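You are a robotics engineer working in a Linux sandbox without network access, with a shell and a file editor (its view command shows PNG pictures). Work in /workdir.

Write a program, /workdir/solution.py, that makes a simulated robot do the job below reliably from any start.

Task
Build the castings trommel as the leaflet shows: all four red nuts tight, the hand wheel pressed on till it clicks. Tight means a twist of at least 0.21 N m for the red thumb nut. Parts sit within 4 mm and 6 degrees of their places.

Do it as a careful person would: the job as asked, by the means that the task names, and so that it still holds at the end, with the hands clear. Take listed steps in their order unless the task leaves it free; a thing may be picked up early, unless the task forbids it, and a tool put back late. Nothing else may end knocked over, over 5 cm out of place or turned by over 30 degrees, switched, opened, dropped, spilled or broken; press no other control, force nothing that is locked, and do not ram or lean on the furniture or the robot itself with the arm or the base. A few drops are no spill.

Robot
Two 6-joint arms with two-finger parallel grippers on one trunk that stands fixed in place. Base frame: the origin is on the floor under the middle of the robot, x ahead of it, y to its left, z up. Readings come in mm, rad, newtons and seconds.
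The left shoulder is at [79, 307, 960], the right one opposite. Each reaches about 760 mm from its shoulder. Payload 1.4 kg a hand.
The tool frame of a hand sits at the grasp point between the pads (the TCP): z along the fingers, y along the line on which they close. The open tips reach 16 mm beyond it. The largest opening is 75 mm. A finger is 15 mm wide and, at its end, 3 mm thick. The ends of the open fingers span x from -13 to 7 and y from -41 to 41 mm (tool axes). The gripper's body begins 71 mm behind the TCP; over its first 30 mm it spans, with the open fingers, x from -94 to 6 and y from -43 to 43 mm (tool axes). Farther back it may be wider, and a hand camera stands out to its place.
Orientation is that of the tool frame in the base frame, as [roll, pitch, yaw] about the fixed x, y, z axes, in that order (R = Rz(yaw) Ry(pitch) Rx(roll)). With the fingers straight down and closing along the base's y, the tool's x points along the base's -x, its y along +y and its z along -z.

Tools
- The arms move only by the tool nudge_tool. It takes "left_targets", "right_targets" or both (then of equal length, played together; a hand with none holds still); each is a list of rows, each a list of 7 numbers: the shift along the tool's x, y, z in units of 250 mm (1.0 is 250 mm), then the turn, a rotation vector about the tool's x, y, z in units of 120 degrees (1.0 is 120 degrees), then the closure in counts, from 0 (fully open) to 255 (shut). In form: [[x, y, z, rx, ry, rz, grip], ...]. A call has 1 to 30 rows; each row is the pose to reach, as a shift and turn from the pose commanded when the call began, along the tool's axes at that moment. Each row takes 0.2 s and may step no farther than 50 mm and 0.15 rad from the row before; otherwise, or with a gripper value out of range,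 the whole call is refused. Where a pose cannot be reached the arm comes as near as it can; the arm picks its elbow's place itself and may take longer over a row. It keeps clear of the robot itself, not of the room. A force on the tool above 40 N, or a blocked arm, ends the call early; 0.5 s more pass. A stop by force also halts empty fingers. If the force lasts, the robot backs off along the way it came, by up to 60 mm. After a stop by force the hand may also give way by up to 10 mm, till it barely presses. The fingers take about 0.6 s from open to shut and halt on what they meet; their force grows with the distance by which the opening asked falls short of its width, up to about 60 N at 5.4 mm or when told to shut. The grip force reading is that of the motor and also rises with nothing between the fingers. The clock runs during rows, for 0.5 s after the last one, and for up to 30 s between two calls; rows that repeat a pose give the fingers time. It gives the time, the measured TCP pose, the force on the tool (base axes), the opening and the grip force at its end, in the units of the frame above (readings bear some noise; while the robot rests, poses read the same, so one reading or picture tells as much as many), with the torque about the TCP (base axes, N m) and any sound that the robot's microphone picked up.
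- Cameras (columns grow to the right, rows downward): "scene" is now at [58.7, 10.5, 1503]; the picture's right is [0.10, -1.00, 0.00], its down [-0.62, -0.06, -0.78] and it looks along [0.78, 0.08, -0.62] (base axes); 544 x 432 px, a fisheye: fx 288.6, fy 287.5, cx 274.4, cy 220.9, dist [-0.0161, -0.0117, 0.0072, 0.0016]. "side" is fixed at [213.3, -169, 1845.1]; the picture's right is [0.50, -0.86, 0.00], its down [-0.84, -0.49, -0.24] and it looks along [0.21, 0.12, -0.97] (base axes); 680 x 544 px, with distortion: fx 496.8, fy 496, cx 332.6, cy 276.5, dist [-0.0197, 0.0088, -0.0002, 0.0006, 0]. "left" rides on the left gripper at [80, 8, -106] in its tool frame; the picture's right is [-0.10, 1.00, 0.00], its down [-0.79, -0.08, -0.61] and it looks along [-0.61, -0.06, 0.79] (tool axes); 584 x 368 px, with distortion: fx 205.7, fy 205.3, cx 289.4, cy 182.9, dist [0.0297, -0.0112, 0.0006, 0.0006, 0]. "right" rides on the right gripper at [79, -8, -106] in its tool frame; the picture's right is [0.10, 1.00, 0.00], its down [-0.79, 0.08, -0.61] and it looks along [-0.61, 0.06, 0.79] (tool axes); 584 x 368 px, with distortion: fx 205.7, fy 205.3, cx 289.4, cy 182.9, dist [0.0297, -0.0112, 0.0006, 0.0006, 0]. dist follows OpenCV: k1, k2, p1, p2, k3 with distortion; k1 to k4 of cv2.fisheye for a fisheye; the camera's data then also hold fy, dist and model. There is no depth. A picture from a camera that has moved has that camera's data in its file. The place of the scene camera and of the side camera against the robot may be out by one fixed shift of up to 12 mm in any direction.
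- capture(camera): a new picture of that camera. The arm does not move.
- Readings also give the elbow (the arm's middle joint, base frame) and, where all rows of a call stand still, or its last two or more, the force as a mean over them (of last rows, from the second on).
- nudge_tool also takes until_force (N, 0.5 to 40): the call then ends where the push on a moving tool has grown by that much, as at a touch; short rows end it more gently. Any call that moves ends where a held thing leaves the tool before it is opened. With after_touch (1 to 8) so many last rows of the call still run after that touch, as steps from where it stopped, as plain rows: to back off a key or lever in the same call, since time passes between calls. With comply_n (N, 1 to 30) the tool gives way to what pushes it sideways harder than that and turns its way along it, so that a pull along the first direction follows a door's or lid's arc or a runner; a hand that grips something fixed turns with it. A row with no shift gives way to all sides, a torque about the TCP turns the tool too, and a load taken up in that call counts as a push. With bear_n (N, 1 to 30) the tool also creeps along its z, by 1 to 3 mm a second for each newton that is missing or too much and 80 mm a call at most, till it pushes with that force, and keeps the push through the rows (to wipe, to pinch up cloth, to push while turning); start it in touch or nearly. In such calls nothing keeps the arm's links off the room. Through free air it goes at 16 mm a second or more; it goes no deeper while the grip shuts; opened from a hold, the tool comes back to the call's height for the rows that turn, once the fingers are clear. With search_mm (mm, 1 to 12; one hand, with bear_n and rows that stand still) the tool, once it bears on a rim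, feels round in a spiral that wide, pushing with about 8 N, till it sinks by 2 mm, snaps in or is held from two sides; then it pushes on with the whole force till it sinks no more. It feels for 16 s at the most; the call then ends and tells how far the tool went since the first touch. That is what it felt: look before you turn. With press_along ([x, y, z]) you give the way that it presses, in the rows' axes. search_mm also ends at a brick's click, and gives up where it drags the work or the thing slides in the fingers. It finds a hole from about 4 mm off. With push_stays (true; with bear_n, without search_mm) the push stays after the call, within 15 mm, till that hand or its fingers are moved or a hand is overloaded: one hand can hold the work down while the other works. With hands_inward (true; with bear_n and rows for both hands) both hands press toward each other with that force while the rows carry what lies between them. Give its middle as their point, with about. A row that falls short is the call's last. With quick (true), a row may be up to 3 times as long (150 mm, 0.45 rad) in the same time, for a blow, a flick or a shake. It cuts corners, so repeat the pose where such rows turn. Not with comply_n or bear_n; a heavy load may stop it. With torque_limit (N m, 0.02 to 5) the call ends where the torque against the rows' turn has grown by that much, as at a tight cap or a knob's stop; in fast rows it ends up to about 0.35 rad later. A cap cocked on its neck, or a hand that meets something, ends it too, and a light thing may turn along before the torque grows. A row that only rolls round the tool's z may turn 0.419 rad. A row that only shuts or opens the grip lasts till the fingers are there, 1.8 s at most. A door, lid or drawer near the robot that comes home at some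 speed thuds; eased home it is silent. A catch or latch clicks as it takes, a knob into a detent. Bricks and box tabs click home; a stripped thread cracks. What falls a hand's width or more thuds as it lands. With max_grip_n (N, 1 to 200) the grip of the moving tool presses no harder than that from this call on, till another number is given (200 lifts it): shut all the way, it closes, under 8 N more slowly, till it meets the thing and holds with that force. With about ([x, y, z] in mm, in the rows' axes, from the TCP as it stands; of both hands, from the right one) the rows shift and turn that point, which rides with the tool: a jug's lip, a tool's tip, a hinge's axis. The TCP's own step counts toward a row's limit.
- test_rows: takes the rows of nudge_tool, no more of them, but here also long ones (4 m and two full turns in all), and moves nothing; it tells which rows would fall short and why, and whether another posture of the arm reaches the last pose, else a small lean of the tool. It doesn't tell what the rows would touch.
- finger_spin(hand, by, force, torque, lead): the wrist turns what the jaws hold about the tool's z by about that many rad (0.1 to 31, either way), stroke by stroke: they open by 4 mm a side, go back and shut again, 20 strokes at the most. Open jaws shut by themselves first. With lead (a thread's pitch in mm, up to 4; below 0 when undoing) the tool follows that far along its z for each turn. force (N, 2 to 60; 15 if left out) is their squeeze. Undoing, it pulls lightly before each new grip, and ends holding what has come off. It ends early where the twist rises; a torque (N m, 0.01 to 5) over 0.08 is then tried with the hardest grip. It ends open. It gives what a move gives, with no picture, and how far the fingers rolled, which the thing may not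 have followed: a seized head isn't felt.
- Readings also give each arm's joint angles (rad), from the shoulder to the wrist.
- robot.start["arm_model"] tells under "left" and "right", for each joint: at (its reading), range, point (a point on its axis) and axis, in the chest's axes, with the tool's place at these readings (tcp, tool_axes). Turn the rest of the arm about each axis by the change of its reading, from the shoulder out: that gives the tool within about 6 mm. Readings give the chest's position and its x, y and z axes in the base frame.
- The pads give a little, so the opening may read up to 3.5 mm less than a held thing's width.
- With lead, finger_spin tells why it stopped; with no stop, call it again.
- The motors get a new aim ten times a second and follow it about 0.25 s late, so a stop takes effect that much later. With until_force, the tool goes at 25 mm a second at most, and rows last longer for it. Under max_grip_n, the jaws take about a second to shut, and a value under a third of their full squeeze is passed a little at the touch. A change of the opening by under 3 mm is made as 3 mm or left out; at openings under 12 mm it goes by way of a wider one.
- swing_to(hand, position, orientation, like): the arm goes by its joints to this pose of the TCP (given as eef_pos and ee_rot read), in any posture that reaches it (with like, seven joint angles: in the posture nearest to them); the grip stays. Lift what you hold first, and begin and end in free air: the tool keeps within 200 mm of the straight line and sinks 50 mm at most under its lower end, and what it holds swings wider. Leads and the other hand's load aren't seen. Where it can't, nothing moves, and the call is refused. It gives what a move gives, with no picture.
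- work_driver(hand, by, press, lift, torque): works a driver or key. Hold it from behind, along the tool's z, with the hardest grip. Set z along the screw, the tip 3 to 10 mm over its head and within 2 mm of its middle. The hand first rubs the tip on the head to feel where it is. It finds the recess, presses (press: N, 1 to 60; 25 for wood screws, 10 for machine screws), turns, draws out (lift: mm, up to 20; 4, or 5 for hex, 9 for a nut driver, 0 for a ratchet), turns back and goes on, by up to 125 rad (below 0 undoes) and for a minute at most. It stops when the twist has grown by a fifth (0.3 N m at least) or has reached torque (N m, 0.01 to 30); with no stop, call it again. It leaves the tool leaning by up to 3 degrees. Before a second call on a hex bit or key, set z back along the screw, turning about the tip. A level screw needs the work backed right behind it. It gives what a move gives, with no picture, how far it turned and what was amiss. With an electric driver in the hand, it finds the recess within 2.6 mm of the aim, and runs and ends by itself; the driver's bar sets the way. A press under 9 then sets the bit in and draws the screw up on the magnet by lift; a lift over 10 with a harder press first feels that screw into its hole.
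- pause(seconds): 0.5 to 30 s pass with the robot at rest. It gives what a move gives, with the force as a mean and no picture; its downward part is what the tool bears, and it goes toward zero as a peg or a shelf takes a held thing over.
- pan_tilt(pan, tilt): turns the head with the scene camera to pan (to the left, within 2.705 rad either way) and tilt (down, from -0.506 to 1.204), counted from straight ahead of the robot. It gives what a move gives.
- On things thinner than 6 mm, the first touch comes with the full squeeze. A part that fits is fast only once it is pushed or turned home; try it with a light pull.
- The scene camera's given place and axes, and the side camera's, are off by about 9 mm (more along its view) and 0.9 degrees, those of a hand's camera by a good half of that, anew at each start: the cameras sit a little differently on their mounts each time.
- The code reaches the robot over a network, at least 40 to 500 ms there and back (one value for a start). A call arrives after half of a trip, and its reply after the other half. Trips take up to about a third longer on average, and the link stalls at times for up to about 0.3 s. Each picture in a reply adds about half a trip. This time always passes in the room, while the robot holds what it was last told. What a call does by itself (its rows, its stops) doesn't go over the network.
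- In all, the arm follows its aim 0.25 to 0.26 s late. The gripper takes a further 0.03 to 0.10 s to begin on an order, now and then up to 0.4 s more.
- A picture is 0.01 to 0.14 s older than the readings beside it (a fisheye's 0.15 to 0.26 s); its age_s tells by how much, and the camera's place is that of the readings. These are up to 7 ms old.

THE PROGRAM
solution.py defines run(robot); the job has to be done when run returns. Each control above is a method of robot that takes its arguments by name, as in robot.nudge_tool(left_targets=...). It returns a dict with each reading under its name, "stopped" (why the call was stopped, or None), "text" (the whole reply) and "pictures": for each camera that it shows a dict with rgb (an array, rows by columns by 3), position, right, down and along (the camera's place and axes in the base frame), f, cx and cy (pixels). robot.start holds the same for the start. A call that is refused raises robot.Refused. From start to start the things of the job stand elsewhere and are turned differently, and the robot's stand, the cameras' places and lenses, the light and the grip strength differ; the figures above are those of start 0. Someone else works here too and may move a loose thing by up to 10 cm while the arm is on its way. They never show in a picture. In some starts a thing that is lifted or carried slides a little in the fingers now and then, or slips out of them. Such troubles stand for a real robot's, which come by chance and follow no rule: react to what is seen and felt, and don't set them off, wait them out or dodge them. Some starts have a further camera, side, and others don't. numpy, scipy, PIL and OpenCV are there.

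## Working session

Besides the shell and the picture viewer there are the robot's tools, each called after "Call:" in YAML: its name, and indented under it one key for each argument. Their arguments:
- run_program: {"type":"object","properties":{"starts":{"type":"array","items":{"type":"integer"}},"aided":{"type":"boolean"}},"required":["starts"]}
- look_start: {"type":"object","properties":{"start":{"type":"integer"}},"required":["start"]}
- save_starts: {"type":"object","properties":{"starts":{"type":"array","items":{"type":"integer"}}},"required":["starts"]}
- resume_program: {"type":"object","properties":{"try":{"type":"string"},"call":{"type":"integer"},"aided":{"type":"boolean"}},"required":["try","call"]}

Start 0 reads:
t: 0.0
left_eef_pos: [291.1, 414.3, 958.4]
left_ee_rot: [3.122, -0.009, -3.138]
left_force: [0.9, -0.2, 0.5]
left_ft_torque: [0.0, 0.04, 0.0]
left_width: 75.1
left_grasp_force: 0.1
left_joint angles: [-0.382, 0.101, 0.0, 1.806, 1.236, 1.592, -0.379]
left_elbow: [103.9, 317.0, 1223.0]
right_eef_pos: [221.2, -506.5, 960.4]
right_ee_rot: [-3.131, -0.002, 3.142]
right_force: [0.4, 0.4, 0.0]
right_ft_torque: [-0.06, 0.0, -0.01]
right_width: 75.1
right_grasp_force: 0.1
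right_joint angles: [-0.784, 0.07, 0.0, 1.831, 1.234, 1.58, -0.784]
right_elbow: [87.0, -326.8, 1223.0]
chest position: [0.2, -0.1, 960.0]
chest axes: [[1.0, -0.0002, 0.0], [0.0002, 1.0, 0.0], [0.0, 0.0, 1.0]]
head pan, tilt: [0.099, 0.674]
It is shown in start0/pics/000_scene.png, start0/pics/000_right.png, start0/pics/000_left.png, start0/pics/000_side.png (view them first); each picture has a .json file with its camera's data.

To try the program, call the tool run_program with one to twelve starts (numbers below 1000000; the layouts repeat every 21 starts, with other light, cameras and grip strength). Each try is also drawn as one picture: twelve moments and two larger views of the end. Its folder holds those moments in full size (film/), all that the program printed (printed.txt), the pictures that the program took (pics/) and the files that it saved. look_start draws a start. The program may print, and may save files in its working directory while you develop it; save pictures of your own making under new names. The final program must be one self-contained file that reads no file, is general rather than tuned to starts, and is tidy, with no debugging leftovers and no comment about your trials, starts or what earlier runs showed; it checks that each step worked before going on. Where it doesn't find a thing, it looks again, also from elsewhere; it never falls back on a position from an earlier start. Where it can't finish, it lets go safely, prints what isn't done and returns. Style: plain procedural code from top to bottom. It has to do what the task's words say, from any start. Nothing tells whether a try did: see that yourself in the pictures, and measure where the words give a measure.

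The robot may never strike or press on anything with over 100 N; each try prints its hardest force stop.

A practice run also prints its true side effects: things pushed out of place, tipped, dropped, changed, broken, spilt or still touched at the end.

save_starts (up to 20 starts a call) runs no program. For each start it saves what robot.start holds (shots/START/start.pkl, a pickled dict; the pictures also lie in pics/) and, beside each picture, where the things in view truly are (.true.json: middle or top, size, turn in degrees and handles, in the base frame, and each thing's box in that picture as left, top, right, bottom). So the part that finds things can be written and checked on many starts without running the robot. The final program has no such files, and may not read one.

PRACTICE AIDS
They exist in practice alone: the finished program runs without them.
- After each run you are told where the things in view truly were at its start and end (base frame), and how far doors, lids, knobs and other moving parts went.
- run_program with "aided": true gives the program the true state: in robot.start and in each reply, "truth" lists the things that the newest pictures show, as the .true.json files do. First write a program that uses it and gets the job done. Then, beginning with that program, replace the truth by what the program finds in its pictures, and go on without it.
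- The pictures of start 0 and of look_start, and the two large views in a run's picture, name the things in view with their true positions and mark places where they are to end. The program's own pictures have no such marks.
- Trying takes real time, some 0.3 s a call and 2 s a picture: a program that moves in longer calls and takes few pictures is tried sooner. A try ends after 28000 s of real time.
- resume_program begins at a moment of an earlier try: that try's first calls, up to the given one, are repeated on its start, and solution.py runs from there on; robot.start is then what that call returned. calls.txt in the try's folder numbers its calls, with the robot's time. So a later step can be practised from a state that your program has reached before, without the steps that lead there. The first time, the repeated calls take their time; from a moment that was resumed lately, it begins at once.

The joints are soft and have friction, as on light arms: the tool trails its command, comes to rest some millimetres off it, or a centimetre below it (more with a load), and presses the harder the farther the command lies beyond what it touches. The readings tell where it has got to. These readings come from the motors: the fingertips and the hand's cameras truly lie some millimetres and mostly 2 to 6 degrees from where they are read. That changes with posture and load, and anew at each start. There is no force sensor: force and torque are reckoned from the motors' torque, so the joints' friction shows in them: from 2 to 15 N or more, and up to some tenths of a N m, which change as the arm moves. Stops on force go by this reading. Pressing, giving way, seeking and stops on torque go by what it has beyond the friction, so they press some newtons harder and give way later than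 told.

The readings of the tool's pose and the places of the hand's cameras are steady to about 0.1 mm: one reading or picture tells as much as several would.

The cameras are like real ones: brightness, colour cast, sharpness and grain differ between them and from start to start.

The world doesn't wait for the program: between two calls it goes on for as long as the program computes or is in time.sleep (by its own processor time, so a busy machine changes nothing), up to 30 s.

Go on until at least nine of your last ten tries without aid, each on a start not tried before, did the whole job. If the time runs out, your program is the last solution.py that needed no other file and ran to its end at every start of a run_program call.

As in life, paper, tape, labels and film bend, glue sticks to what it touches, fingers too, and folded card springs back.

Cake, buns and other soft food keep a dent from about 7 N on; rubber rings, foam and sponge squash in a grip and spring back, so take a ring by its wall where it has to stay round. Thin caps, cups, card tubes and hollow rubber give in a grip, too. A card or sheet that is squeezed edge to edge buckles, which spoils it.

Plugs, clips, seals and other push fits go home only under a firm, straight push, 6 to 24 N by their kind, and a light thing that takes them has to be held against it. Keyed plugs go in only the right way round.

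```bash
cd /workdir; ls -laR . | head -50; cat start0/pics/*.json; nproc; free -g; python3 -c "import cv2, scipy, numpy; print(cv2.__version__, scipy.__version__, numpy.__version__)"; pip list 2>/dev/null
```

```text
.:
total 16
drwxr-xr-x  4 agent agent 4096 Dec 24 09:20 .
drwxr-xr-x 22 root  root  4096 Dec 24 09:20 ..
drwxr-xr-x  2 agent agent 4096 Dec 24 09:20 pics
drwxr-xr-x  3 agent agent 4096 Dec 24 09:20 start0

./pics:
total 8
drwxr-xr-x 2 agent agent 4096 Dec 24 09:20 .
drwxr-xr-x 4 agent agent 4096 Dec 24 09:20 ..

./start0:
total 12
drwxr-xr-x 3 agent agent 4096 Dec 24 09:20 .
drwxr-xr-x 4 agent agent 4096 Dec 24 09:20 ..
drwxr-xr-x 2 agent agent 4096 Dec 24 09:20 pics

./start0/pics:
total 1568
drwxr-xr-x 2 agent agent   4096 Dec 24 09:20 .
drwxr-xr-x 3 agent agent   4096 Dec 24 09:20 ..
-rw-r--r-- 1 agent agent    274 Jan  1  1970 000_left.json
-rw-r--r-- 1 agent agent 324693 Jan  1  1970 000_left.png
-rw-r--r-- 1 agent agent    275 Jan  1  1970 000_right.json
-rw-r--r-- 1 agent agent 278192 Jan  1  1970 000_right.png
-rw-r--r-- 1 agent agent    271 Jan  1  1970 000_scene.json
-rw-r--r-- 1 agent agent 369269 Jan  1  1970 000_scene.png
-rw-r--r-- 1 agent agent    276 Jan  1  1970 000_side.json
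-rw-r--r-- 1 agent agent 601268 Jan  1  1970 000_side.png
{"position": [212.1, 420.2, 1064.9], "right": [0.0929, 0.9956, 0.0167], "down": [0.7926, -0.0841, 0.604], "along": [0.6027, -0.0428, -0.7969], "f": 205.7, "cx": 289.4, "cy": 182.9, "fy": 205.3, "dist": [0.0297, -0.0112, 0.0006, 0.0006, 0], "model": "radial", "age_s": 0.031}{"position": [141.2, -513.2, 1067.9], "right": [-0.0989, 0.995, -0.0123], "down": [0.7881, 0.0859, 0.6096], "along": [0.6076, 0.0506, -0.7927], "f": 205.7, "cx": 289.4, "cy": 182.9, "fy": 205.3, "dist": [0.0297, -0.0112, 0.0006, 0.0006, 0], "model": "radial", "age_s": 0.044}{"position": [58.7, 10.5, 1503.0], "right": [0.0992, -0.9951, 0.0], "down": [-0.6206, -0.0619, -0.7817], "along": [0.7778, 0.0775, -0.6237], "f": 288.6, "cx": 274.4, "cy": 220.9, "fy": 287.5, "dist": [-0.0161, -0.0117, 0.0072, 0.0016], "model": "fisheye", "age_s": 0.162}{"position": [213.3, -169.0, 1845.1], "right": [0.5041, -0.8636, 0.0], "down": [-0.8381, -0.4892, -0.2414], "along": [0.2085, 0.1217, -0.9704], "f": 496.8, "cx": 332.6, "cy": 276.5, "fy": 496.0, "dist": [-0.0197, 0.0088, -0.0002, 0.0006, 0], "model": "radial", "age_s": 0.042}2
               total        used        free      shared  buff/cache   available
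Mem:               3           0           3           0           0           3
Swap:              0           0           0
4.12.0 1.16.1 2.3.5
```

View /workdir/start0/pics/000_scene.png

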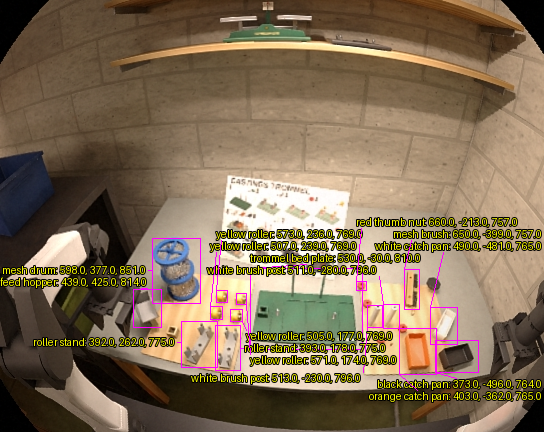

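View /workdir/start0/pics/000_side.png

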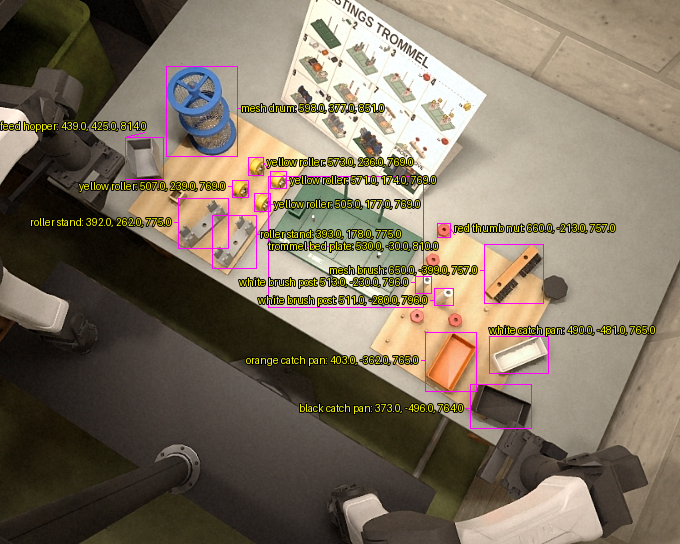

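View /workdir/start0/pics/000_left.png

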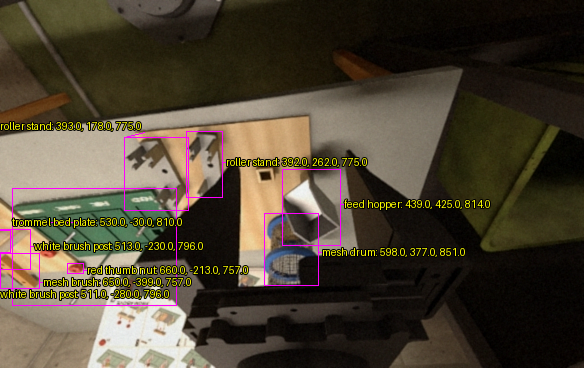

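View /workdir/start0/pics/000_right.png

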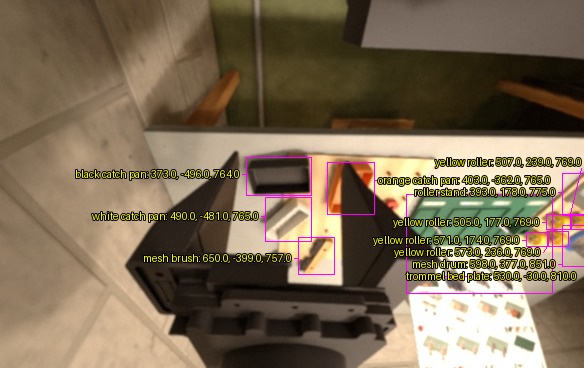

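Call:
save_starts:
  starts: [0,1,2,3,4,5,6,7,8,9,10,11,12,13,14,15,16,17,18,19]

```text
shots/0: start.pkl, pics/000_scene.true.json, pics/000_right.true.json, pics/000_left.true.json, pics/000_side.true.json
shots/1: start.pkl, pics/000_scene.true.json, pics/000_right.true.json, pics/000_left.true.json, pics/000_side.true.json
shots/2: start.pkl, pics/000_scene.true.json, pics/000_right.true.json, pics/000_left.true.json, pics/000_side.true.json
shots/3: start.pkl, pics/000_scene.true.json, pics/000_right.true.json, pics/000_left.true.json, pics/000_side.true.json
shots/4: start.pkl, pics/000_scene.true.json, pics/000_right.true.json, pics/000_left.true.json, pics/000_side.true.json
shots/5: start.pkl, pics/000_scene.true.json, pics/000_right.true.json, pics/000_left.true.json, pics/000_side.true.json
shots/6: start.pkl, pics/000_scene.true.json, pics/000_right.true.json, pics/000_left.true.json, pics/000_side.true.json
shots/7: start.pkl, pics/000_scene.true.json, pics/000_right.true.json, pics/000_left.true.json, pics/000_side.true.json
shots/8: start.pkl, pics/000_scene.true.json, pics/000_right.true.json, pics/000_left.true.json, pics/000_side.true.json
shots/9: start.pkl, pics/000_scene.true.json, pics/000_right.true.json, pics/000_left.true.json, pics/000_side.true.json
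shots/10: start.pkl, pics/000_scene.true.json, pics/000_right.true.json, pics/000_left.true.json, pics/000_side.true.json
shots/11: start.pkl, pics/000_scene.true.json, pics/000_right.true.json, pics/000_left.true.json, pics/000_side.true.json
shots/12: start.pkl, pics/000_scene.true.json, pics/000_right.true.json, pics/000_left.true.json, pics/000_side.true.json
shots/13: start.pkl, pics/000_scene.true.json, pics/000_right.true.json, pics/000_left.true.json, pics/000_side.true.json
shots/14: start.pkl, pics/000_scene.true.json, pics/000_right.true.json, pics/000_left.true.json, pics/000_side.true.json
shots/15: start.pkl, pics/000_scene.true.json, pics/000_right.true.json, pics/000_left.true.json, pics/000_side.true.json
shots/16: start.pkl, pics/000_scene.true.json, pics/000_right.true.json, pics/000_left.true.json, pics/000_side.true.json
shots/17: start.pkl, pics/000_scene.true.json, pics/000_right.true.json, pics/000_left.true.json, pics/000_side.true.json
shots/18: start.pkl, pics/000_scene.true.json, pics/000_right.true.json, pics/000_left.true.json, pics/000_side.true.json
shots/19: start.pkl, pics/000_scene.true.json, pics/000_right.true.json, pics/000_left.true.json, pics/000_side.true.json
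```

```bash
cd /workdir; ls shots/0 shots/0/pics; python3 -c "
import json
d=json.load(open('shots/0/pics/000_side.true.json'))
print(type(d))
for t in (d if isinstance(d,list) else d.items()): print(t)
import pickle
s=pickle.load(open('shots/0/start.pkl','rb'))
for k,v in s.items():
    if k!='pictures': print(k,':',v)
print({k:(v if k!='rgb' else v.shape) for k,v in s['pictures']['left'].items()})
"
```

```text
shots/0:
pics
start.pkl

shots/0/pics:
000_left.json
000_left.png
000_left.true.json
000_right.json
000_right.png
000_right.true.json
000_scene.json
000_scene.png
000_scene.true.json
000_side.json
000_side.png
000_side.true.json
<class 'dict'>
('time_s', 0.0)
('things', [{'name': 'trommel bed plate', 'centre': [530.0, -30.0, 810.0], 'size': [304.0, 184.0, 140.0], 'yaw': -90.0, 'tilt': 0, 'foot_top_z': [740.0, 880.0], 'box': [268, 176, 423, 307]}, {'name': 'roller stand', 'centre': [393.0, 178.0, 775.0], 'size': [30.0, 116.0, 53.0], 'yaw': -92.0, 'tilt': 0, 'foot_top_z': [749.0, 802.0], 'box': [212, 215, 256, 268]}, {'name': 'white brush post', 'centre': [513.0, -230.0, 796.0], 'size': [18.0, 18.0, 94.0], 'yaw': -92.0, 'tilt': 0, 'foot_top_z': [749.0, 843.0], 'box': [415, 276, 431, 293]}, {'name': 'roller stand', 'centre': [392.0, 262.0, 775.0], 'size': [30.0, 116.0, 53.0], 'yaw': -104.0, 'tilt': 0, 'foot_top_z': [749.0, 802.0], 'box': [178, 198, 228, 248]}, {'name': 'white brush post', 'centre': [511.0, -280.0, 796.0], 'size': [18.0, 18.0, 94.0], 'yaw': -92.0, 'tilt': 0, 'foot_top_z': [749.0, 843.0], 'box': [434, 288, 453, 305]}, {'name': 'yellow roller', 'centre': [505.0, 177.0, 769.0], 'size': [32.0, 36.0, 36.0], 'yaw': -92.0, 'tilt': 15, 'foot_top_z': [747.0, 791.0], 'box': [254, 193, 270, 211]}, {'name': 'yellow roller', 'centre': [507.0, 239.0, 769.0], 'size':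 [32.0, 36.0, 36.0], 'yaw': -92.0, 'tilt': 15, 'foot_top_z': [747.0, 791.0], 'box': [232, 180, 248, 197]}, {'name': 'yellow roller', 'centre': [571.0, 174.0, 769.0], 'size': [32.0, 36.0, 36.0], 'yaw': -92.0, 'tilt': 15, 'foot_top_z': [747.0, 791.0], 'box': [270, 171, 286, 188]}, {'name': 'yellow roller', 'centre': [573.0, 236.0, 769.0], 'size': [32.0, 36.0, 36.0], 'yaw': -92.0, 'tilt': 15, 'foot_top_z': [747.0, 791.0], 'box': [248, 157, 263, 175]}, {'name': 'black catch pan', 'centre': [373.0, -496.0, 764.0], 'size': [60.0, 110.0, 32.0], 'yaw': -172.0, 'tilt': 8, 'foot_top_z': [740.0, 787.0], 'box': [470, 384, 531, 428]}, {'name': 'orange catch pan', 'centre': [403.0, -362.0, 765.0], 'size': [60.0, 110.0, 32.0], 'yaw': -92.0, 'tilt': 0, 'foot_top_z': [749.0, 781.0], 'box': [425, 332, 476, 391]}, {'name': 'white catch pan', 'centre': [490.0, -481.0, 765.0], 'size': [41.0, 110.0, 32.0], 'yaw': 52.0, 'tilt': 0, 'foot_top_z': [749.0, 781.0], 'box': [489, 336, 548, 373]}, {'name': 'mesh brush', 'centre': [650.0, -399.0, 757.0], 'size': [156.0, 40.0, 16.0], 'yaw': -15.0, 'tilt': 0, 'foot_top_z': [749.0, 765.0], 'box': [484, 244, 543, 303]}, {'name': 'mesh drum', 'centre': [598.0, 377.0, 851.0], 'size': [112.0, 112.0, 204.0], 'yaw': 178.0, 'tilt': 0, 'foot_top_z': [749.0, 953.0], 'box': [166, 66, 237, 156]}, {'name': 'feed hopper', 'centre': [439.0, 425.0, 814.0], 'size': [60.0, 56.0, 130.0], 'yaw': -144.0, 'tilt': 0, 'foot_top_z': [749.0, 879.0], 'box': [125, 137, 163, 179]}, {'name': 'red thumb nut', 'centre': [660.0, -213.0, 757.0], 'size': [30.0, 30.0, 16.0], 'yaw': -105.0, 'tilt': 0, 'foot_top_z': [749.0, 765.0], 'box': [437, 223, 450, 237]}])
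stopped : None
text : t: 0.0
left_eef_pos: [291.1, 414.3, 958.4]
left_ee_rot: [3.122, -0.009, -3.138]
left_force: [0.9, -0.2, 0.5]
left_ft_torque: [0.0, 0.04, 0.0]
left_width: 75.1
left_grasp_force: 0.1
left_joint angles: [-0.382, 0.101, 0.0, 1.806, 1.236, 1.592, -0.379]
left_elbow: [103.9, 317.0, 1223.0]
right_eef_pos: [221.2, -506.5, 960.4]
right_ee_rot: [-3.131, -0.002, 3.142]
right_force: [0.4, 0.4, 0.0]
right_ft_torque: [-0.06, 0.0, -0.01]
right_width: 75.1
right_grasp_force: 0.1
right_joint angles: [-0.784, 0.07, 0.0, 1.831, 1.234, 1.58, -0.784]
right_elbow: [87.0, -326.8, 1223.0]
chest position: [0.2, -0.1, 960.0]
chest axes: [[1.0, -0.0002, 0.0], [0.0002, 1.0, 0.0], [0.0, 0.0, 1.0]]
head pan, tilt: [0.099, 0.674]
t : 0.0
left_eef_pos : [291.1, 414.3, 958.4]
left_ee_rot : [3.122, -0.009, -3.138]
left_force : [0.9, -0.2, 0.5]
left_ft_torque : [0.0, 0.04, 0.0]
left_width : 75.1
left_grasp_force : 0.1
left_joint angles : [-0.382, 0.101, 0.0, 1.806, 1.236, 1.592, -0.379]
left_elbow : [103.9, 317.0, 1223.0]
right_eef_pos : [221.2, -506.5, 960.4]
right_ee_rot : [-3.131, -0.002, 3.142]
right_force : [0.4, 0.4, 0.0]
right_ft_torque : [-0.06, 0.0, -0.01]
right_width : 75.1
right_grasp_force : 0.1
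right_joint angles : [-0.784, 0.07, 0.0, 1.831, 1.234, 1.58, -0.784]
right_elbow : [87.0, -326.8, 1223.0]
chest position : [0.2, -0.1, 960.0]
chest axes : [[1.0, -0.0002, 0.0], [0.0002, 1.0, 0.0], [0.0, 0.0, 1.0]]
head pan, tilt : [0.099, 0.674]
arm_model : {'left': {'at': [-0.38275, 0.10193, 0.0, 1.80572, 1.23482, 1.59209, -0.37909], 'range': [[-2.58309, 3.01942], [-1.53589, 2.05949], [0.0, 0.0], [0.03491, 3.05433], [-1.53589, 1.53589], [0.03491, 3.10669], [-2.05949, 2.05949]], 'point': [[60.0, 300.0, -40.9], [78.6, 307.4, 0.0], [78.6, 307.4, 0.0], [103.5, 317.5, 262.6], [336.4, 411.3, 238.2], [372.9, 426.0, 164.2], [336.0, 411.9, 128.9]], 'axis': [[0.0, 0.0, -1.0], [-0.3735, 0.9276, 0.0], [0.0, 0.0, 0.0], [-0.3735, 0.9276, 0.0], [-0.3735, 0.9276, 0.0], [0.9276, 0.3735, -0.0011], [0.009, -0.0194, 0.9998]], 'slides': [False, False, False, False, False, False, False], 'tcp': [290.8, 414.3, -1.6], 'tool_axes': [[-1.0, -0.0037, 0.0089], [-0.0035, 0.9998, 0.0194], [-0.009, 0.0194, -0.9998]]}, 'right': {'at': [-0.78313, 0.06946, 0.0, 1.83155, 1.23447, 1.58005, -0.78365], 'range': [[-2.58309, 3.01942], [-1.53589, 2.05949], [0.0, 0.0], [0.03491, 3.05433], [-1.53589, 1.53589], [0.03491, 3.10669], [-2.05949, 2.05949]], 'point': [[60.0, -300.0, -40.9], [74.2, -314.1, 0.0], [74.2, -314.1, 0.0], [87.2, -327.0, 263.4], [265.2, -504.2, 240.7], [293.5, -532.5, 166.9], [265.5, -505.0, 131.4]], 'axis': [[0.0, 0.0, 1.0], [0.7055, 0.7087, 0.0], [0.0, 0.0, 0.0], [0.7055, 0.7087, 0.0], [0.7055, 0.7087, 0.0], [-0.7087, 0.7055, -0.0062], [-0.0021, -0.0108, -0.9999]], 'slides': [False, False, False, False, False, False, False], 'tcp': [221.2, -506.4, 0.5], 'tool_axes': [[-1.0, -0.0005, 0.0021], [-0.0006, 0.9999, -0.0108], [-0.0021, -0.0108, -0.9999]]}}
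{'position': array([ 212.1,  420.2, 1064.9]), 'right': array([0.0929, 0.9956, 0.0167]), 'down': array([ 0.7926, -0.0841,  0.604 ]), 'along': array([ 0.6027, -0.0428, -0.7969]), 'f': 205.7, 'cx': 289.4, 'cy': 182.9, 'fy': 205.3, 'dist': array([ 0.0297, -0.0112,  0.0006,  0.0006,  0.    ]), 'model': 'radial', 'age_s': 0.031, 'rgb': (368, 584, 3)}
```

Call:
save_starts:
  starts: [20,21,22,23,24,25,26,27,28,29,30,31,32,33,34,35,36,37,38,39]

```text
shots/20: start.pkl, pics/000_scene.true.json, pics/000_right.true.json, pics/000_left.true.json, pics/000_side.true.json
shots/21: start.pkl, pics/000_scene.true.json, pics/000_right.true.json, pics/000_left.true.json, pics/000_side.true.json
shots/22: start.pkl, pics/000_scene.true.json, pics/000_right.true.json, pics/000_left.true.json, pics/000_side.true.json
shots/23: start.pkl, pics/000_scene.true.json, pics/000_right.true.json, pics/000_left.true.json, pics/000_side.true.json
shots/24: start.pkl, pics/000_scene.true.json, pics/000_right.true.json, pics/000_left.true.json, pics/000_side.true.json
shots/25: start.pkl, pics/000_scene.true.json, pics/000_right.true.json, pics/000_left.true.json, pics/000_side.true.json
shots/26: start.pkl, pics/000_scene.true.json, pics/000_right.true.json, pics/000_left.true.json, pics/000_side.true.json
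shots/27: start.pkl, pics/000_scene.true.json, pics/000_right.true.json, pics/000_left.true.json, pics/000_side.true.json
shots/28: start.pkl, pics/000_scene.true.json, pics/000_right.true.json, pics/000_left.true.json, pics/000_side.true.json
shots/29: start.pkl, pics/000_scene.true.json, pics/000_right.true.json, pics/000_left.true.json, pics/000_side.true.json
shots/30: start.pkl, pics/000_scene.true.json, pics/000_right.true.json, pics/000_left.true.json, pics/000_side.true.json
shots/31: start.pkl, pics/000_scene.true.json, pics/000_right.true.json, pics/000_left.true.json, pics/000_side.true.json
shots/32: start.pkl, pics/000_scene.true.json, pics/000_right.true.json, pics/000_left.true.json, pics/000_side.true.json
shots/33: start.pkl, pics/000_scene.true.json, pics/000_right.true.json, pics/000_left.true.json, pics/000_side.true.json
shots/34: start.pkl, pics/000_scene.true.json, pics/000_right.true.json, pics/000_left.true.json, pics/000_side.true.json
shots/35: start.pkl, pics/000_scene.true.json, pics/000_right.true.json, pics/000_left.true.json, pics/000_side.true.json
shots/36: start.pkl, pics/000_scene.true.json, pics/000_right.true.json, pics/000_left.true.json, pics/000_side.true.json
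shots/37: start.pkl, pics/000_scene.true.json, pics/000_right.true.json, pics/000_left.true.json, pics/000_side.true.json
shots/38: start.pkl, pics/000_scene.true.json, pics/000_right.true.json, pics/000_left.true.json, pics/000_side.true.json
shots/39: start.pkl, pics/000_scene.true.json, pics/000_right.true.json, pics/000_left.true.json, pics/000_side.true.json
```

```bash
cd /workdir; mkdir -p tmp; python3 -c "
import json,pickle,glob
import numpy as np, cv2
for s in range(0,24):
    st=pickle.load(open(f'shots/{s}/start.pkl','rb'))
    th={}
    for f in glob.glob(f'shots/{s}/pics/*.true.json'):
        for t in json.load(open(f))['things']:
            th[(t['name'],tuple(t['centre']))]=t
    print(s,list(st['pictures']),st['left_eef_pos'],st['right_eef_pos'],st['head pan, tilt'])
    if s in (0,1,2,3,21,22):
      for k in sorted(th): 
        t=th[k]; print('   ',t['name'],t['centre'],t['size'],t['yaw'],t['tilt'],{a:b for a,b in t.items() if a not in ('name','centre','size','yaw','tilt','box','foot_top_z')})
    else:
      print('   ',[(t['centre'],t['yaw']) for k,t in th.items() if 'bed' in k[0]], len(th))
"
python3 -c "
import cv2
im=cv2.imread('/workdir/shots/0/pics/000_side.png')
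cv2.imwrite('/workdir/tmp/a.png',cv2.resize(im[0:440,110:590],None,fx=3,fy=3,interpolation=cv2.INTER_CUBIC))
"
```

```text
0 ['scene', 'right', 'left', 'side'] [291.1, 414.3, 958.4] [221.2, -506.5, 960.4] [0.099, 0.674]
    black catch pan [373.0, -496.0, 764.0] [60.0, 110.0, 32.0] -172.0 8 {}
    feed hopper [439.0, 425.0, 814.0] [60.0, 56.0, 130.0] -144.0 0 {}
    mesh brush [650.0, -399.0, 757.0] [156.0, 40.0, 16.0] -15.0 0 {}
    mesh drum [598.0, 377.0, 851.0] [112.0, 112.0, 204.0] 178.0 0 {}
    orange catch pan [403.0, -362.0, 765.0] [60.0, 110.0, 32.0] -92.0 0 {}
    red thumb nut [660.0, -213.0, 757.0] [30.0, 30.0, 16.0] -105.0 0 {}
    roller stand [392.0, 262.0, 775.0] [30.0, 116.0, 53.0] -104.0 0 {}
    roller stand [393.0, 178.0, 775.0] [30.0, 116.0, 53.0] -92.0 0 {}
    trommel bed plate [530.0, -30.0, 810.0] [304.0, 184.0, 140.0] -90.0 0 {}
    white brush post [511.0, -280.0, 796.0] [18.0, 18.0, 94.0] -92.0 0 {}
    white brush post [513.0, -230.0, 796.0] [18.0, 18.0, 94.0] -92.0 0 {}
    white catch pan [490.0, -481.0, 765.0] [41.0, 110.0, 32.0] 52.0 0 {}
    yellow roller [505.0, 177.0, 769.0] [32.0, 36.0, 36.0] -92.0 15 {}
    yellow roller [507.0, 239.0, 769.0] [32.0, 36.0, 36.0] -92.0 15 {}
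    yellow roller [571.0, 174.0, 769.0] [32.0, 36.0, 36.0] -92.0 15 {}
    yellow roller [573.0, 236.0, 769.0] [32.0, 36.0, 36.0] -92.0 15 {}
1 ['scene', 'right', 'left', 'side'] [267.4, 454.2, 958.8] [252.5, -471.7, 959.4] [0.316, 1.175]
    black catch pan [402.0, -376.0, 765.0] [60.0, 110.0, 32.0] 79.0 0 {}
    feed hopper [652.0, 373.0, 814.0] [60.0, 56.0, 130.0] 131.0 0 {}
    mesh brush [630.0, -273.0, 757.0] [156.0, 40.0, 16.0] 99.0 0 {}
    mesh drum [576.0, 534.0, 851.0] [112.0, 112.0, 204.0] -58.0 0 {}
    orange catch pan [390.0, -272.0, 765.0] [60.0, 110.0, 32.0] -87.0 0 {}
    red thumb nut [337.0, -127.0, 757.0] [30.0, 30.0, 16.0] -125.0 0 {}
    roller stand [366.0, 235.0, 766.0] [30.0, 116.0, 53.0] -120.0 0 {}
    roller stand [393.0, 382.0, 775.0] [30.0, 116.0, 53.0] -93.0 0 {}
    trommel bed plate [530.0, 70.0, 810.0] [304.0, 184.0, 140.0] -90.0 0 {}
    white brush post [489.0, -132.0, 796.0] [18.0, 18.0, 94.0] -87.0 0 {}
    white brush post [491.0, -182.0, 796.0] [18.0, 18.0, 94.0] -87.0 0 {}
    white catch pan [535.0, -365.0, 765.0] [41.0, 110.0, 32.0] -87.0 0 {}
    yellow roller [501.0, 316.0, 769.0] [32.0, 36.0, 36.0] -93.0 15 {}
    yellow roller [505.0, 378.0, 769.0] [32.0, 36.0, 36.0] -93.0 15 {}
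    yellow roller [567.0, 313.0, 769.0] [32.0, 36.0, 36.0] -93.0 15 {}
    yellow roller [570.0, 375.0, 769.0] [32.0, 36.0, 36.0] -93.0 15 {}
2 ['scene', 'right', 'left', 'side'] [312.3, 122.4, 1004.4] [257.2, -466.1, 1004.0] [-0.005, 0.82]
    black catch pan [369.0, -394.0, 764.0] [60.0, 110.0, 32.0] -142.0 8 {}
    feed hopper [427.0, 489.0, 814.0] [60.0, 56.0, 130.0] -14.0 0 {}
    mesh brush [656.0, -249.0, 757.0] [156.0, 40.0, 16.0] -90.0 0 {}
    mesh drum [575.0, 485.0, 851.0] [112.0, 112.0, 204.0] 18.0 0 {}
    orange catch pan [405.0, -263.0, 765.0] [60.0, 110.0, 32.0] -90.0 0 {}
    red thumb nut [460.0, -154.0, 757.0] [30.0, 30.0, 16.0] 82.0 0 {}
    roller stand [394.0, 381.0, 775.0] [30.0, 116.0, 53.0] 90.0 0 {}
    roller stand [410.0, 267.0, 775.0] [30.0, 116.0, 53.0] -90.0 0 {}
    trommel bed plate [530.0, 70.0, 810.0] [304.0, 184.0, 140.0] -90.0 0 {}
    white brush post [510.0, -177.0, 796.0] [18.0, 18.0, 94.0] -90.0 0 {}
    white brush post [510.0, -127.0, 796.0] [18.0, 18.0, 94.0] -90.0 0 {}
    white catch pan [498.0, -356.0, 765.0] [41.0, 110.0, 32.0] -62.0 0 {}
    yellow roller [521.0, 270.0, 769.0] [32.0, 36.0, 36.0] -90.0 15 {}
    yellow roller [521.0, 332.0, 769.0] [32.0, 36.0, 36.0] -90.0 15 {}
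    yellow roller [587.0, 270.0, 769.0] [32.0, 36.0, 36.0] -90.0 15 {}
    yellow roller [587.0, 332.0, 769.0] [32.0, 36.0, 36.0] -90.0 15 {}
3 ['scene', 'right', 'left', 'side'] [300.0, 552.3, 962.1] [277.3, -441.7, 959.2] [-0.354, 1.201]
    black catch pan [321.0, -269.0, 765.0] [60.0, 110.0, 32.0] -65.0 0 {}
    feed hopper [382.0, 621.0, 814.0] [60.0, 56.0, 130.0] 96.0 0 {}
    mesh brush [620.0, -247.0, 757.0] [156.0, 40.0, 16.0] -86.0 0 {}
    mesh drum [605.0, 545.0, 851.0] [112.0, 112.0, 204.0] -61.0 0 {}
    orange catch pan [355.0, -163.0, 765.0] [60.0, 110.0, 32.0] -90.0 0 {}
    red thumb nut [309.0, -14.0, 757.0] [30.0, 30.0, 16.0] 30.0 0 {}
    roller stand [363.0, 431.0, 775.0] [30.0, 116.0, 53.0] -89.0 0 {}
    roller stand [364.0, 369.0, 775.0] [30.0, 116.0, 53.0] -89.0 0 {}
    trommel bed plate [466.0, 172.0, 810.0] [304.0, 184.0, 140.0] -90.0 0 {}
    white brush post [460.0, -77.0, 796.0] [18.0, 18.0, 94.0] -90.0 0 {}
    white brush post [460.0, -27.0, 796.0] [18.0, 18.0, 94.0] -90.0 0 {}
    white catch pan [517.0, -260.0, 765.0] [41.0, 110.0, 32.0] 119.0 0 {}
    yellow roller [474.0, 436.0, 769.0] [32.0, 36.0, 36.0] -89.0 15 {}
    yellow roller [475.0, 374.0, 769.0] [32.0, 36.0, 36.0] -89.0 15 {}
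    yellow roller [540.0, 438.0, 769.0] [32.0, 36.0, 36.0] -89.0 15 {}
    yellow roller [541.0, 376.0, 769.0] [32.0, 36.0, 36.0] -89.0 15 {}
4 ['scene', 'right', 'left', 'side'] [268.7, 459.0, 1020.5] [290.9, -164.4, 1007.9] [0.223, 1.201]
    [([530.0, 70.0, 810.0], -90.0)] 16
5 ['scene', 'right', 'left', 'side'] [253.4, 471.8, 960.2] [266.3, -453.5, 959.2] [-0.086, 1.201]
    [([480.0, 120.0, 810.0], -90.0)] 16
6 ['scene', 'right', 'left', 'side'] [281.0, 431.5, 957.8] [321.0, -231.3, 960.5] [-0.227, 0.965]
    [([530.0, 20.0, 810.0], -90.0)] 16
7 ['scene', 'right', 'left', 'side'] [320.4, 102.4, 961.5] [358.1, -245.6, 961.9] [-0.108, 1.152]
    [([502.0, 28.0, 810.0], 8.0)] 16
8 ['scene', 'right', 'left', 'side'] [267.2, 454.0, 960.2] [352.6, -176.2, 961.2] [-0.162, 1.201]
    [([501.0, 107.0, 810.0], 10.0)] 16
9 ['scene', 'right', 'left', 'side'] [266.6, 461.0, 1000.3] [299.2, -148.1, 1020.1] [-0.08, 1.201]
    [([468.0, 69.0, 810.0], 11.0)] 16
10 ['scene', 'right', 'left', 'side'] [274.3, 443.9, 1006.1] [346.3, -185.8, 961.4] [0.12, 1.201]
    [([504.0, 24.0, 810.0], -170.0)] 16
11 ['scene', 'right', 'left', 'side'] [286.5, 420.2, 958.6] [349.2, -287.0, 960.6] [0.398, 1.154]
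    [([454.0, 18.0, 810.0], -89.0)] 16
12 ['scene', 'right', 'left', 'side'] [314.8, 114.3, 960.9] [288.2, -168.5, 1005.1] [0.232, 1.021]
    [([439.0, 70.0, 810.0], -91.0)] 16
13 ['scene', 'right', 'left', 'side'] [349.2, 189.4, 961.6] [309.4, -127.6, 993.3] [0.035, 1.162]
    [([448.0, 118.0, 810.0], -9.0)] 16
14 ['scene', 'right', 'left', 'side'] [280.7, 437.5, 1013.1] [240.4, -489.8, 1002.2] [0.185, 0.935]
    [([530.0, 20.0, 810.0], -90.0)] 16
15 ['scene', 'right', 'left', 'side'] [293.2, 412.7, 959.5] [328.5, -220.5, 985.2] [0.134, 1.201]
    [([505.0, -72.0, 810.0], -170.0)] 16
16 ['scene', 'right', 'left', 'side'] [262.8, 69.5, 982.9] [229.3, -499.2, 1027.7] [-0.019, 0.857]
    [([451.0, -15.0, 810.0], -168.0)] 16
17 ['scene', 'right', 'left', 'side'] [310.6, 119.6, 961.8] [318.6, -106.4, 983.2] [0.243, 1.154]
    [([402.0, 89.0, 810.0], 168.0)] 16
18 ['scene', 'right', 'left', 'side'] [350.4, 182.7, 961.6] [314.8, -111.2, 990.8] [0.094, 0.75]
    [([514.0, 128.0, 810.0], 154.0)] 16
19 ['scene', 'right', 'left', 'side'] [330.3, 217.3, 985.7] [272.8, -445.3, 959.5] [0.162, 0.925]
    [([385.0, 149.0, 810.0], 177.0)] 16
20 ['scene', 'right', 'left', 'side'] [314.3, 119.0, 997.3] [256.6, -469.8, 1023.1] [0.482, 0.871]
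    [([581.0, 68.0, 810.0], -88.0)] 16
21 ['scene', 'right', 'left', 'side'] [291.5, 414.6, 992.0] [330.1, -217.0, 992.2] [0.054, 1.136]
    black catch pan [373.0, -496.0, 764.0] [60.0, 110.0, 32.0] -172.0 8 {}
    feed hopper [439.0, 425.0, 814.0] [60.0, 56.0, 130.0] -144.0 0 {}
    mesh brush [650.0, -399.0, 757.0] [156.0, 40.0, 16.0] -15.0 0 {}
    mesh drum [598.0, 377.0, 851.0] [112.0, 112.0, 204.0] 178.0 0 {}
    orange catch pan [403.0, -362.0, 765.0] [60.0, 110.0, 32.0] -92.0 0 {}
    red thumb nut [660.0, -213.0, 757.0] [30.0, 30.0, 16.0] -105.0 0 {}
    roller stand [392.0, 262.0, 775.0] [30.0, 116.0, 53.0] -104.0 0 {}
    roller stand [393.0, 178.0, 775.0] [30.0, 116.0, 53.0] -92.0 0 {}
    trommel bed plate [530.0, -30.0, 810.0] [304.0, 184.0, 140.0] -90.0 0 {}
    white brush post [511.0, -280.0, 796.0] [18.0, 18.0, 94.0] -92.0 0 {}
    white brush post [513.0, -230.0, 796.0] [18.0, 18.0, 94.0] -92.0 0 {}
    white catch pan [490.0, -481.0, 765.0] [41.0, 110.0, 32.0] 52.0 0 {}
    yellow roller [505.0, 177.0, 769.0] [32.0, 36.0, 36.0] -92.0 15 {}
    yellow roller [507.0, 239.0, 769.0] [32.0, 36.0, 36.0] -92.0 15 {}
    yellow roller [571.0, 174.0, 769.0] [32.0, 36.0, 36.0] -92.0 15 {}
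    yellow roller [573.0, 236.0, 769.0] [32.0, 36.0, 36.0] -92.0 15 {}
22 ['scene', 'right', 'left', 'side'] [266.6, 454.5, 978.6] [287.7, -170.8, 1000.4] [-0.024, 1.0]
    black catch pan [402.0, -376.0, 765.0] [60.0, 110.0, 32.0] 79.0 0 {}
    feed hopper [652.0, 373.0, 814.0] [60.0, 56.0, 130.0] 131.0 0 {}
    mesh brush [630.0, -273.0, 757.0] [156.0, 40.0, 16.0] 99.0 0 {}
    mesh drum [576.0, 534.0, 851.0] [112.0, 112.0, 204.0] -58.0 0 {}
    orange catch pan [390.0, -272.0, 765.0] [60.0, 110.0, 32.0] -87.0 0 {}
    red thumb nut [337.0, -127.0, 757.0] [30.0, 30.0, 16.0] -125.0 0 {}
    roller stand [366.0, 235.0, 766.0] [30.0, 116.0, 53.0] -120.0 0 {}
    roller stand [393.0, 382.0, 775.0] [30.0, 116.0, 53.0] -93.0 0 {}
    trommel bed plate [530.0, 70.0, 810.0] [304.0, 184.0, 140.0] -90.0 0 {}
    white brush post [489.0, -132.0, 796.0] [18.0, 18.0, 94.0] -87.0 0 {}
    white brush post [491.0, -182.0, 796.0] [18.0, 18.0, 94.0] -87.0 0 {}
    white catch pan [535.0, -365.0, 765.0] [41.0, 110.0, 32.0] -87.0 0 {}
    yellow roller [501.0, 316.0, 769.0] [32.0, 36.0, 36.0] -93.0 15 {}
    yellow roller [505.0, 378.0, 769.0] [32.0, 36.0, 36.0] -93.0 15 {}
    yellow roller [567.0, 313.0, 769.0] [32.0, 36.0, 36.0] -93.0 15 {}
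    yellow roller [570.0, 375.0, 769.0] [32.0, 36.0, 36.0] -93.0 15 {}
23 ['scene', 'right', 'left', 'side'] [314.5, 119.8, 960.5] [345.0, -193.2, 960.5] [-0.068, 1.164]
    [([530.0, 70.0, 810.0], -90.0)] 16
```

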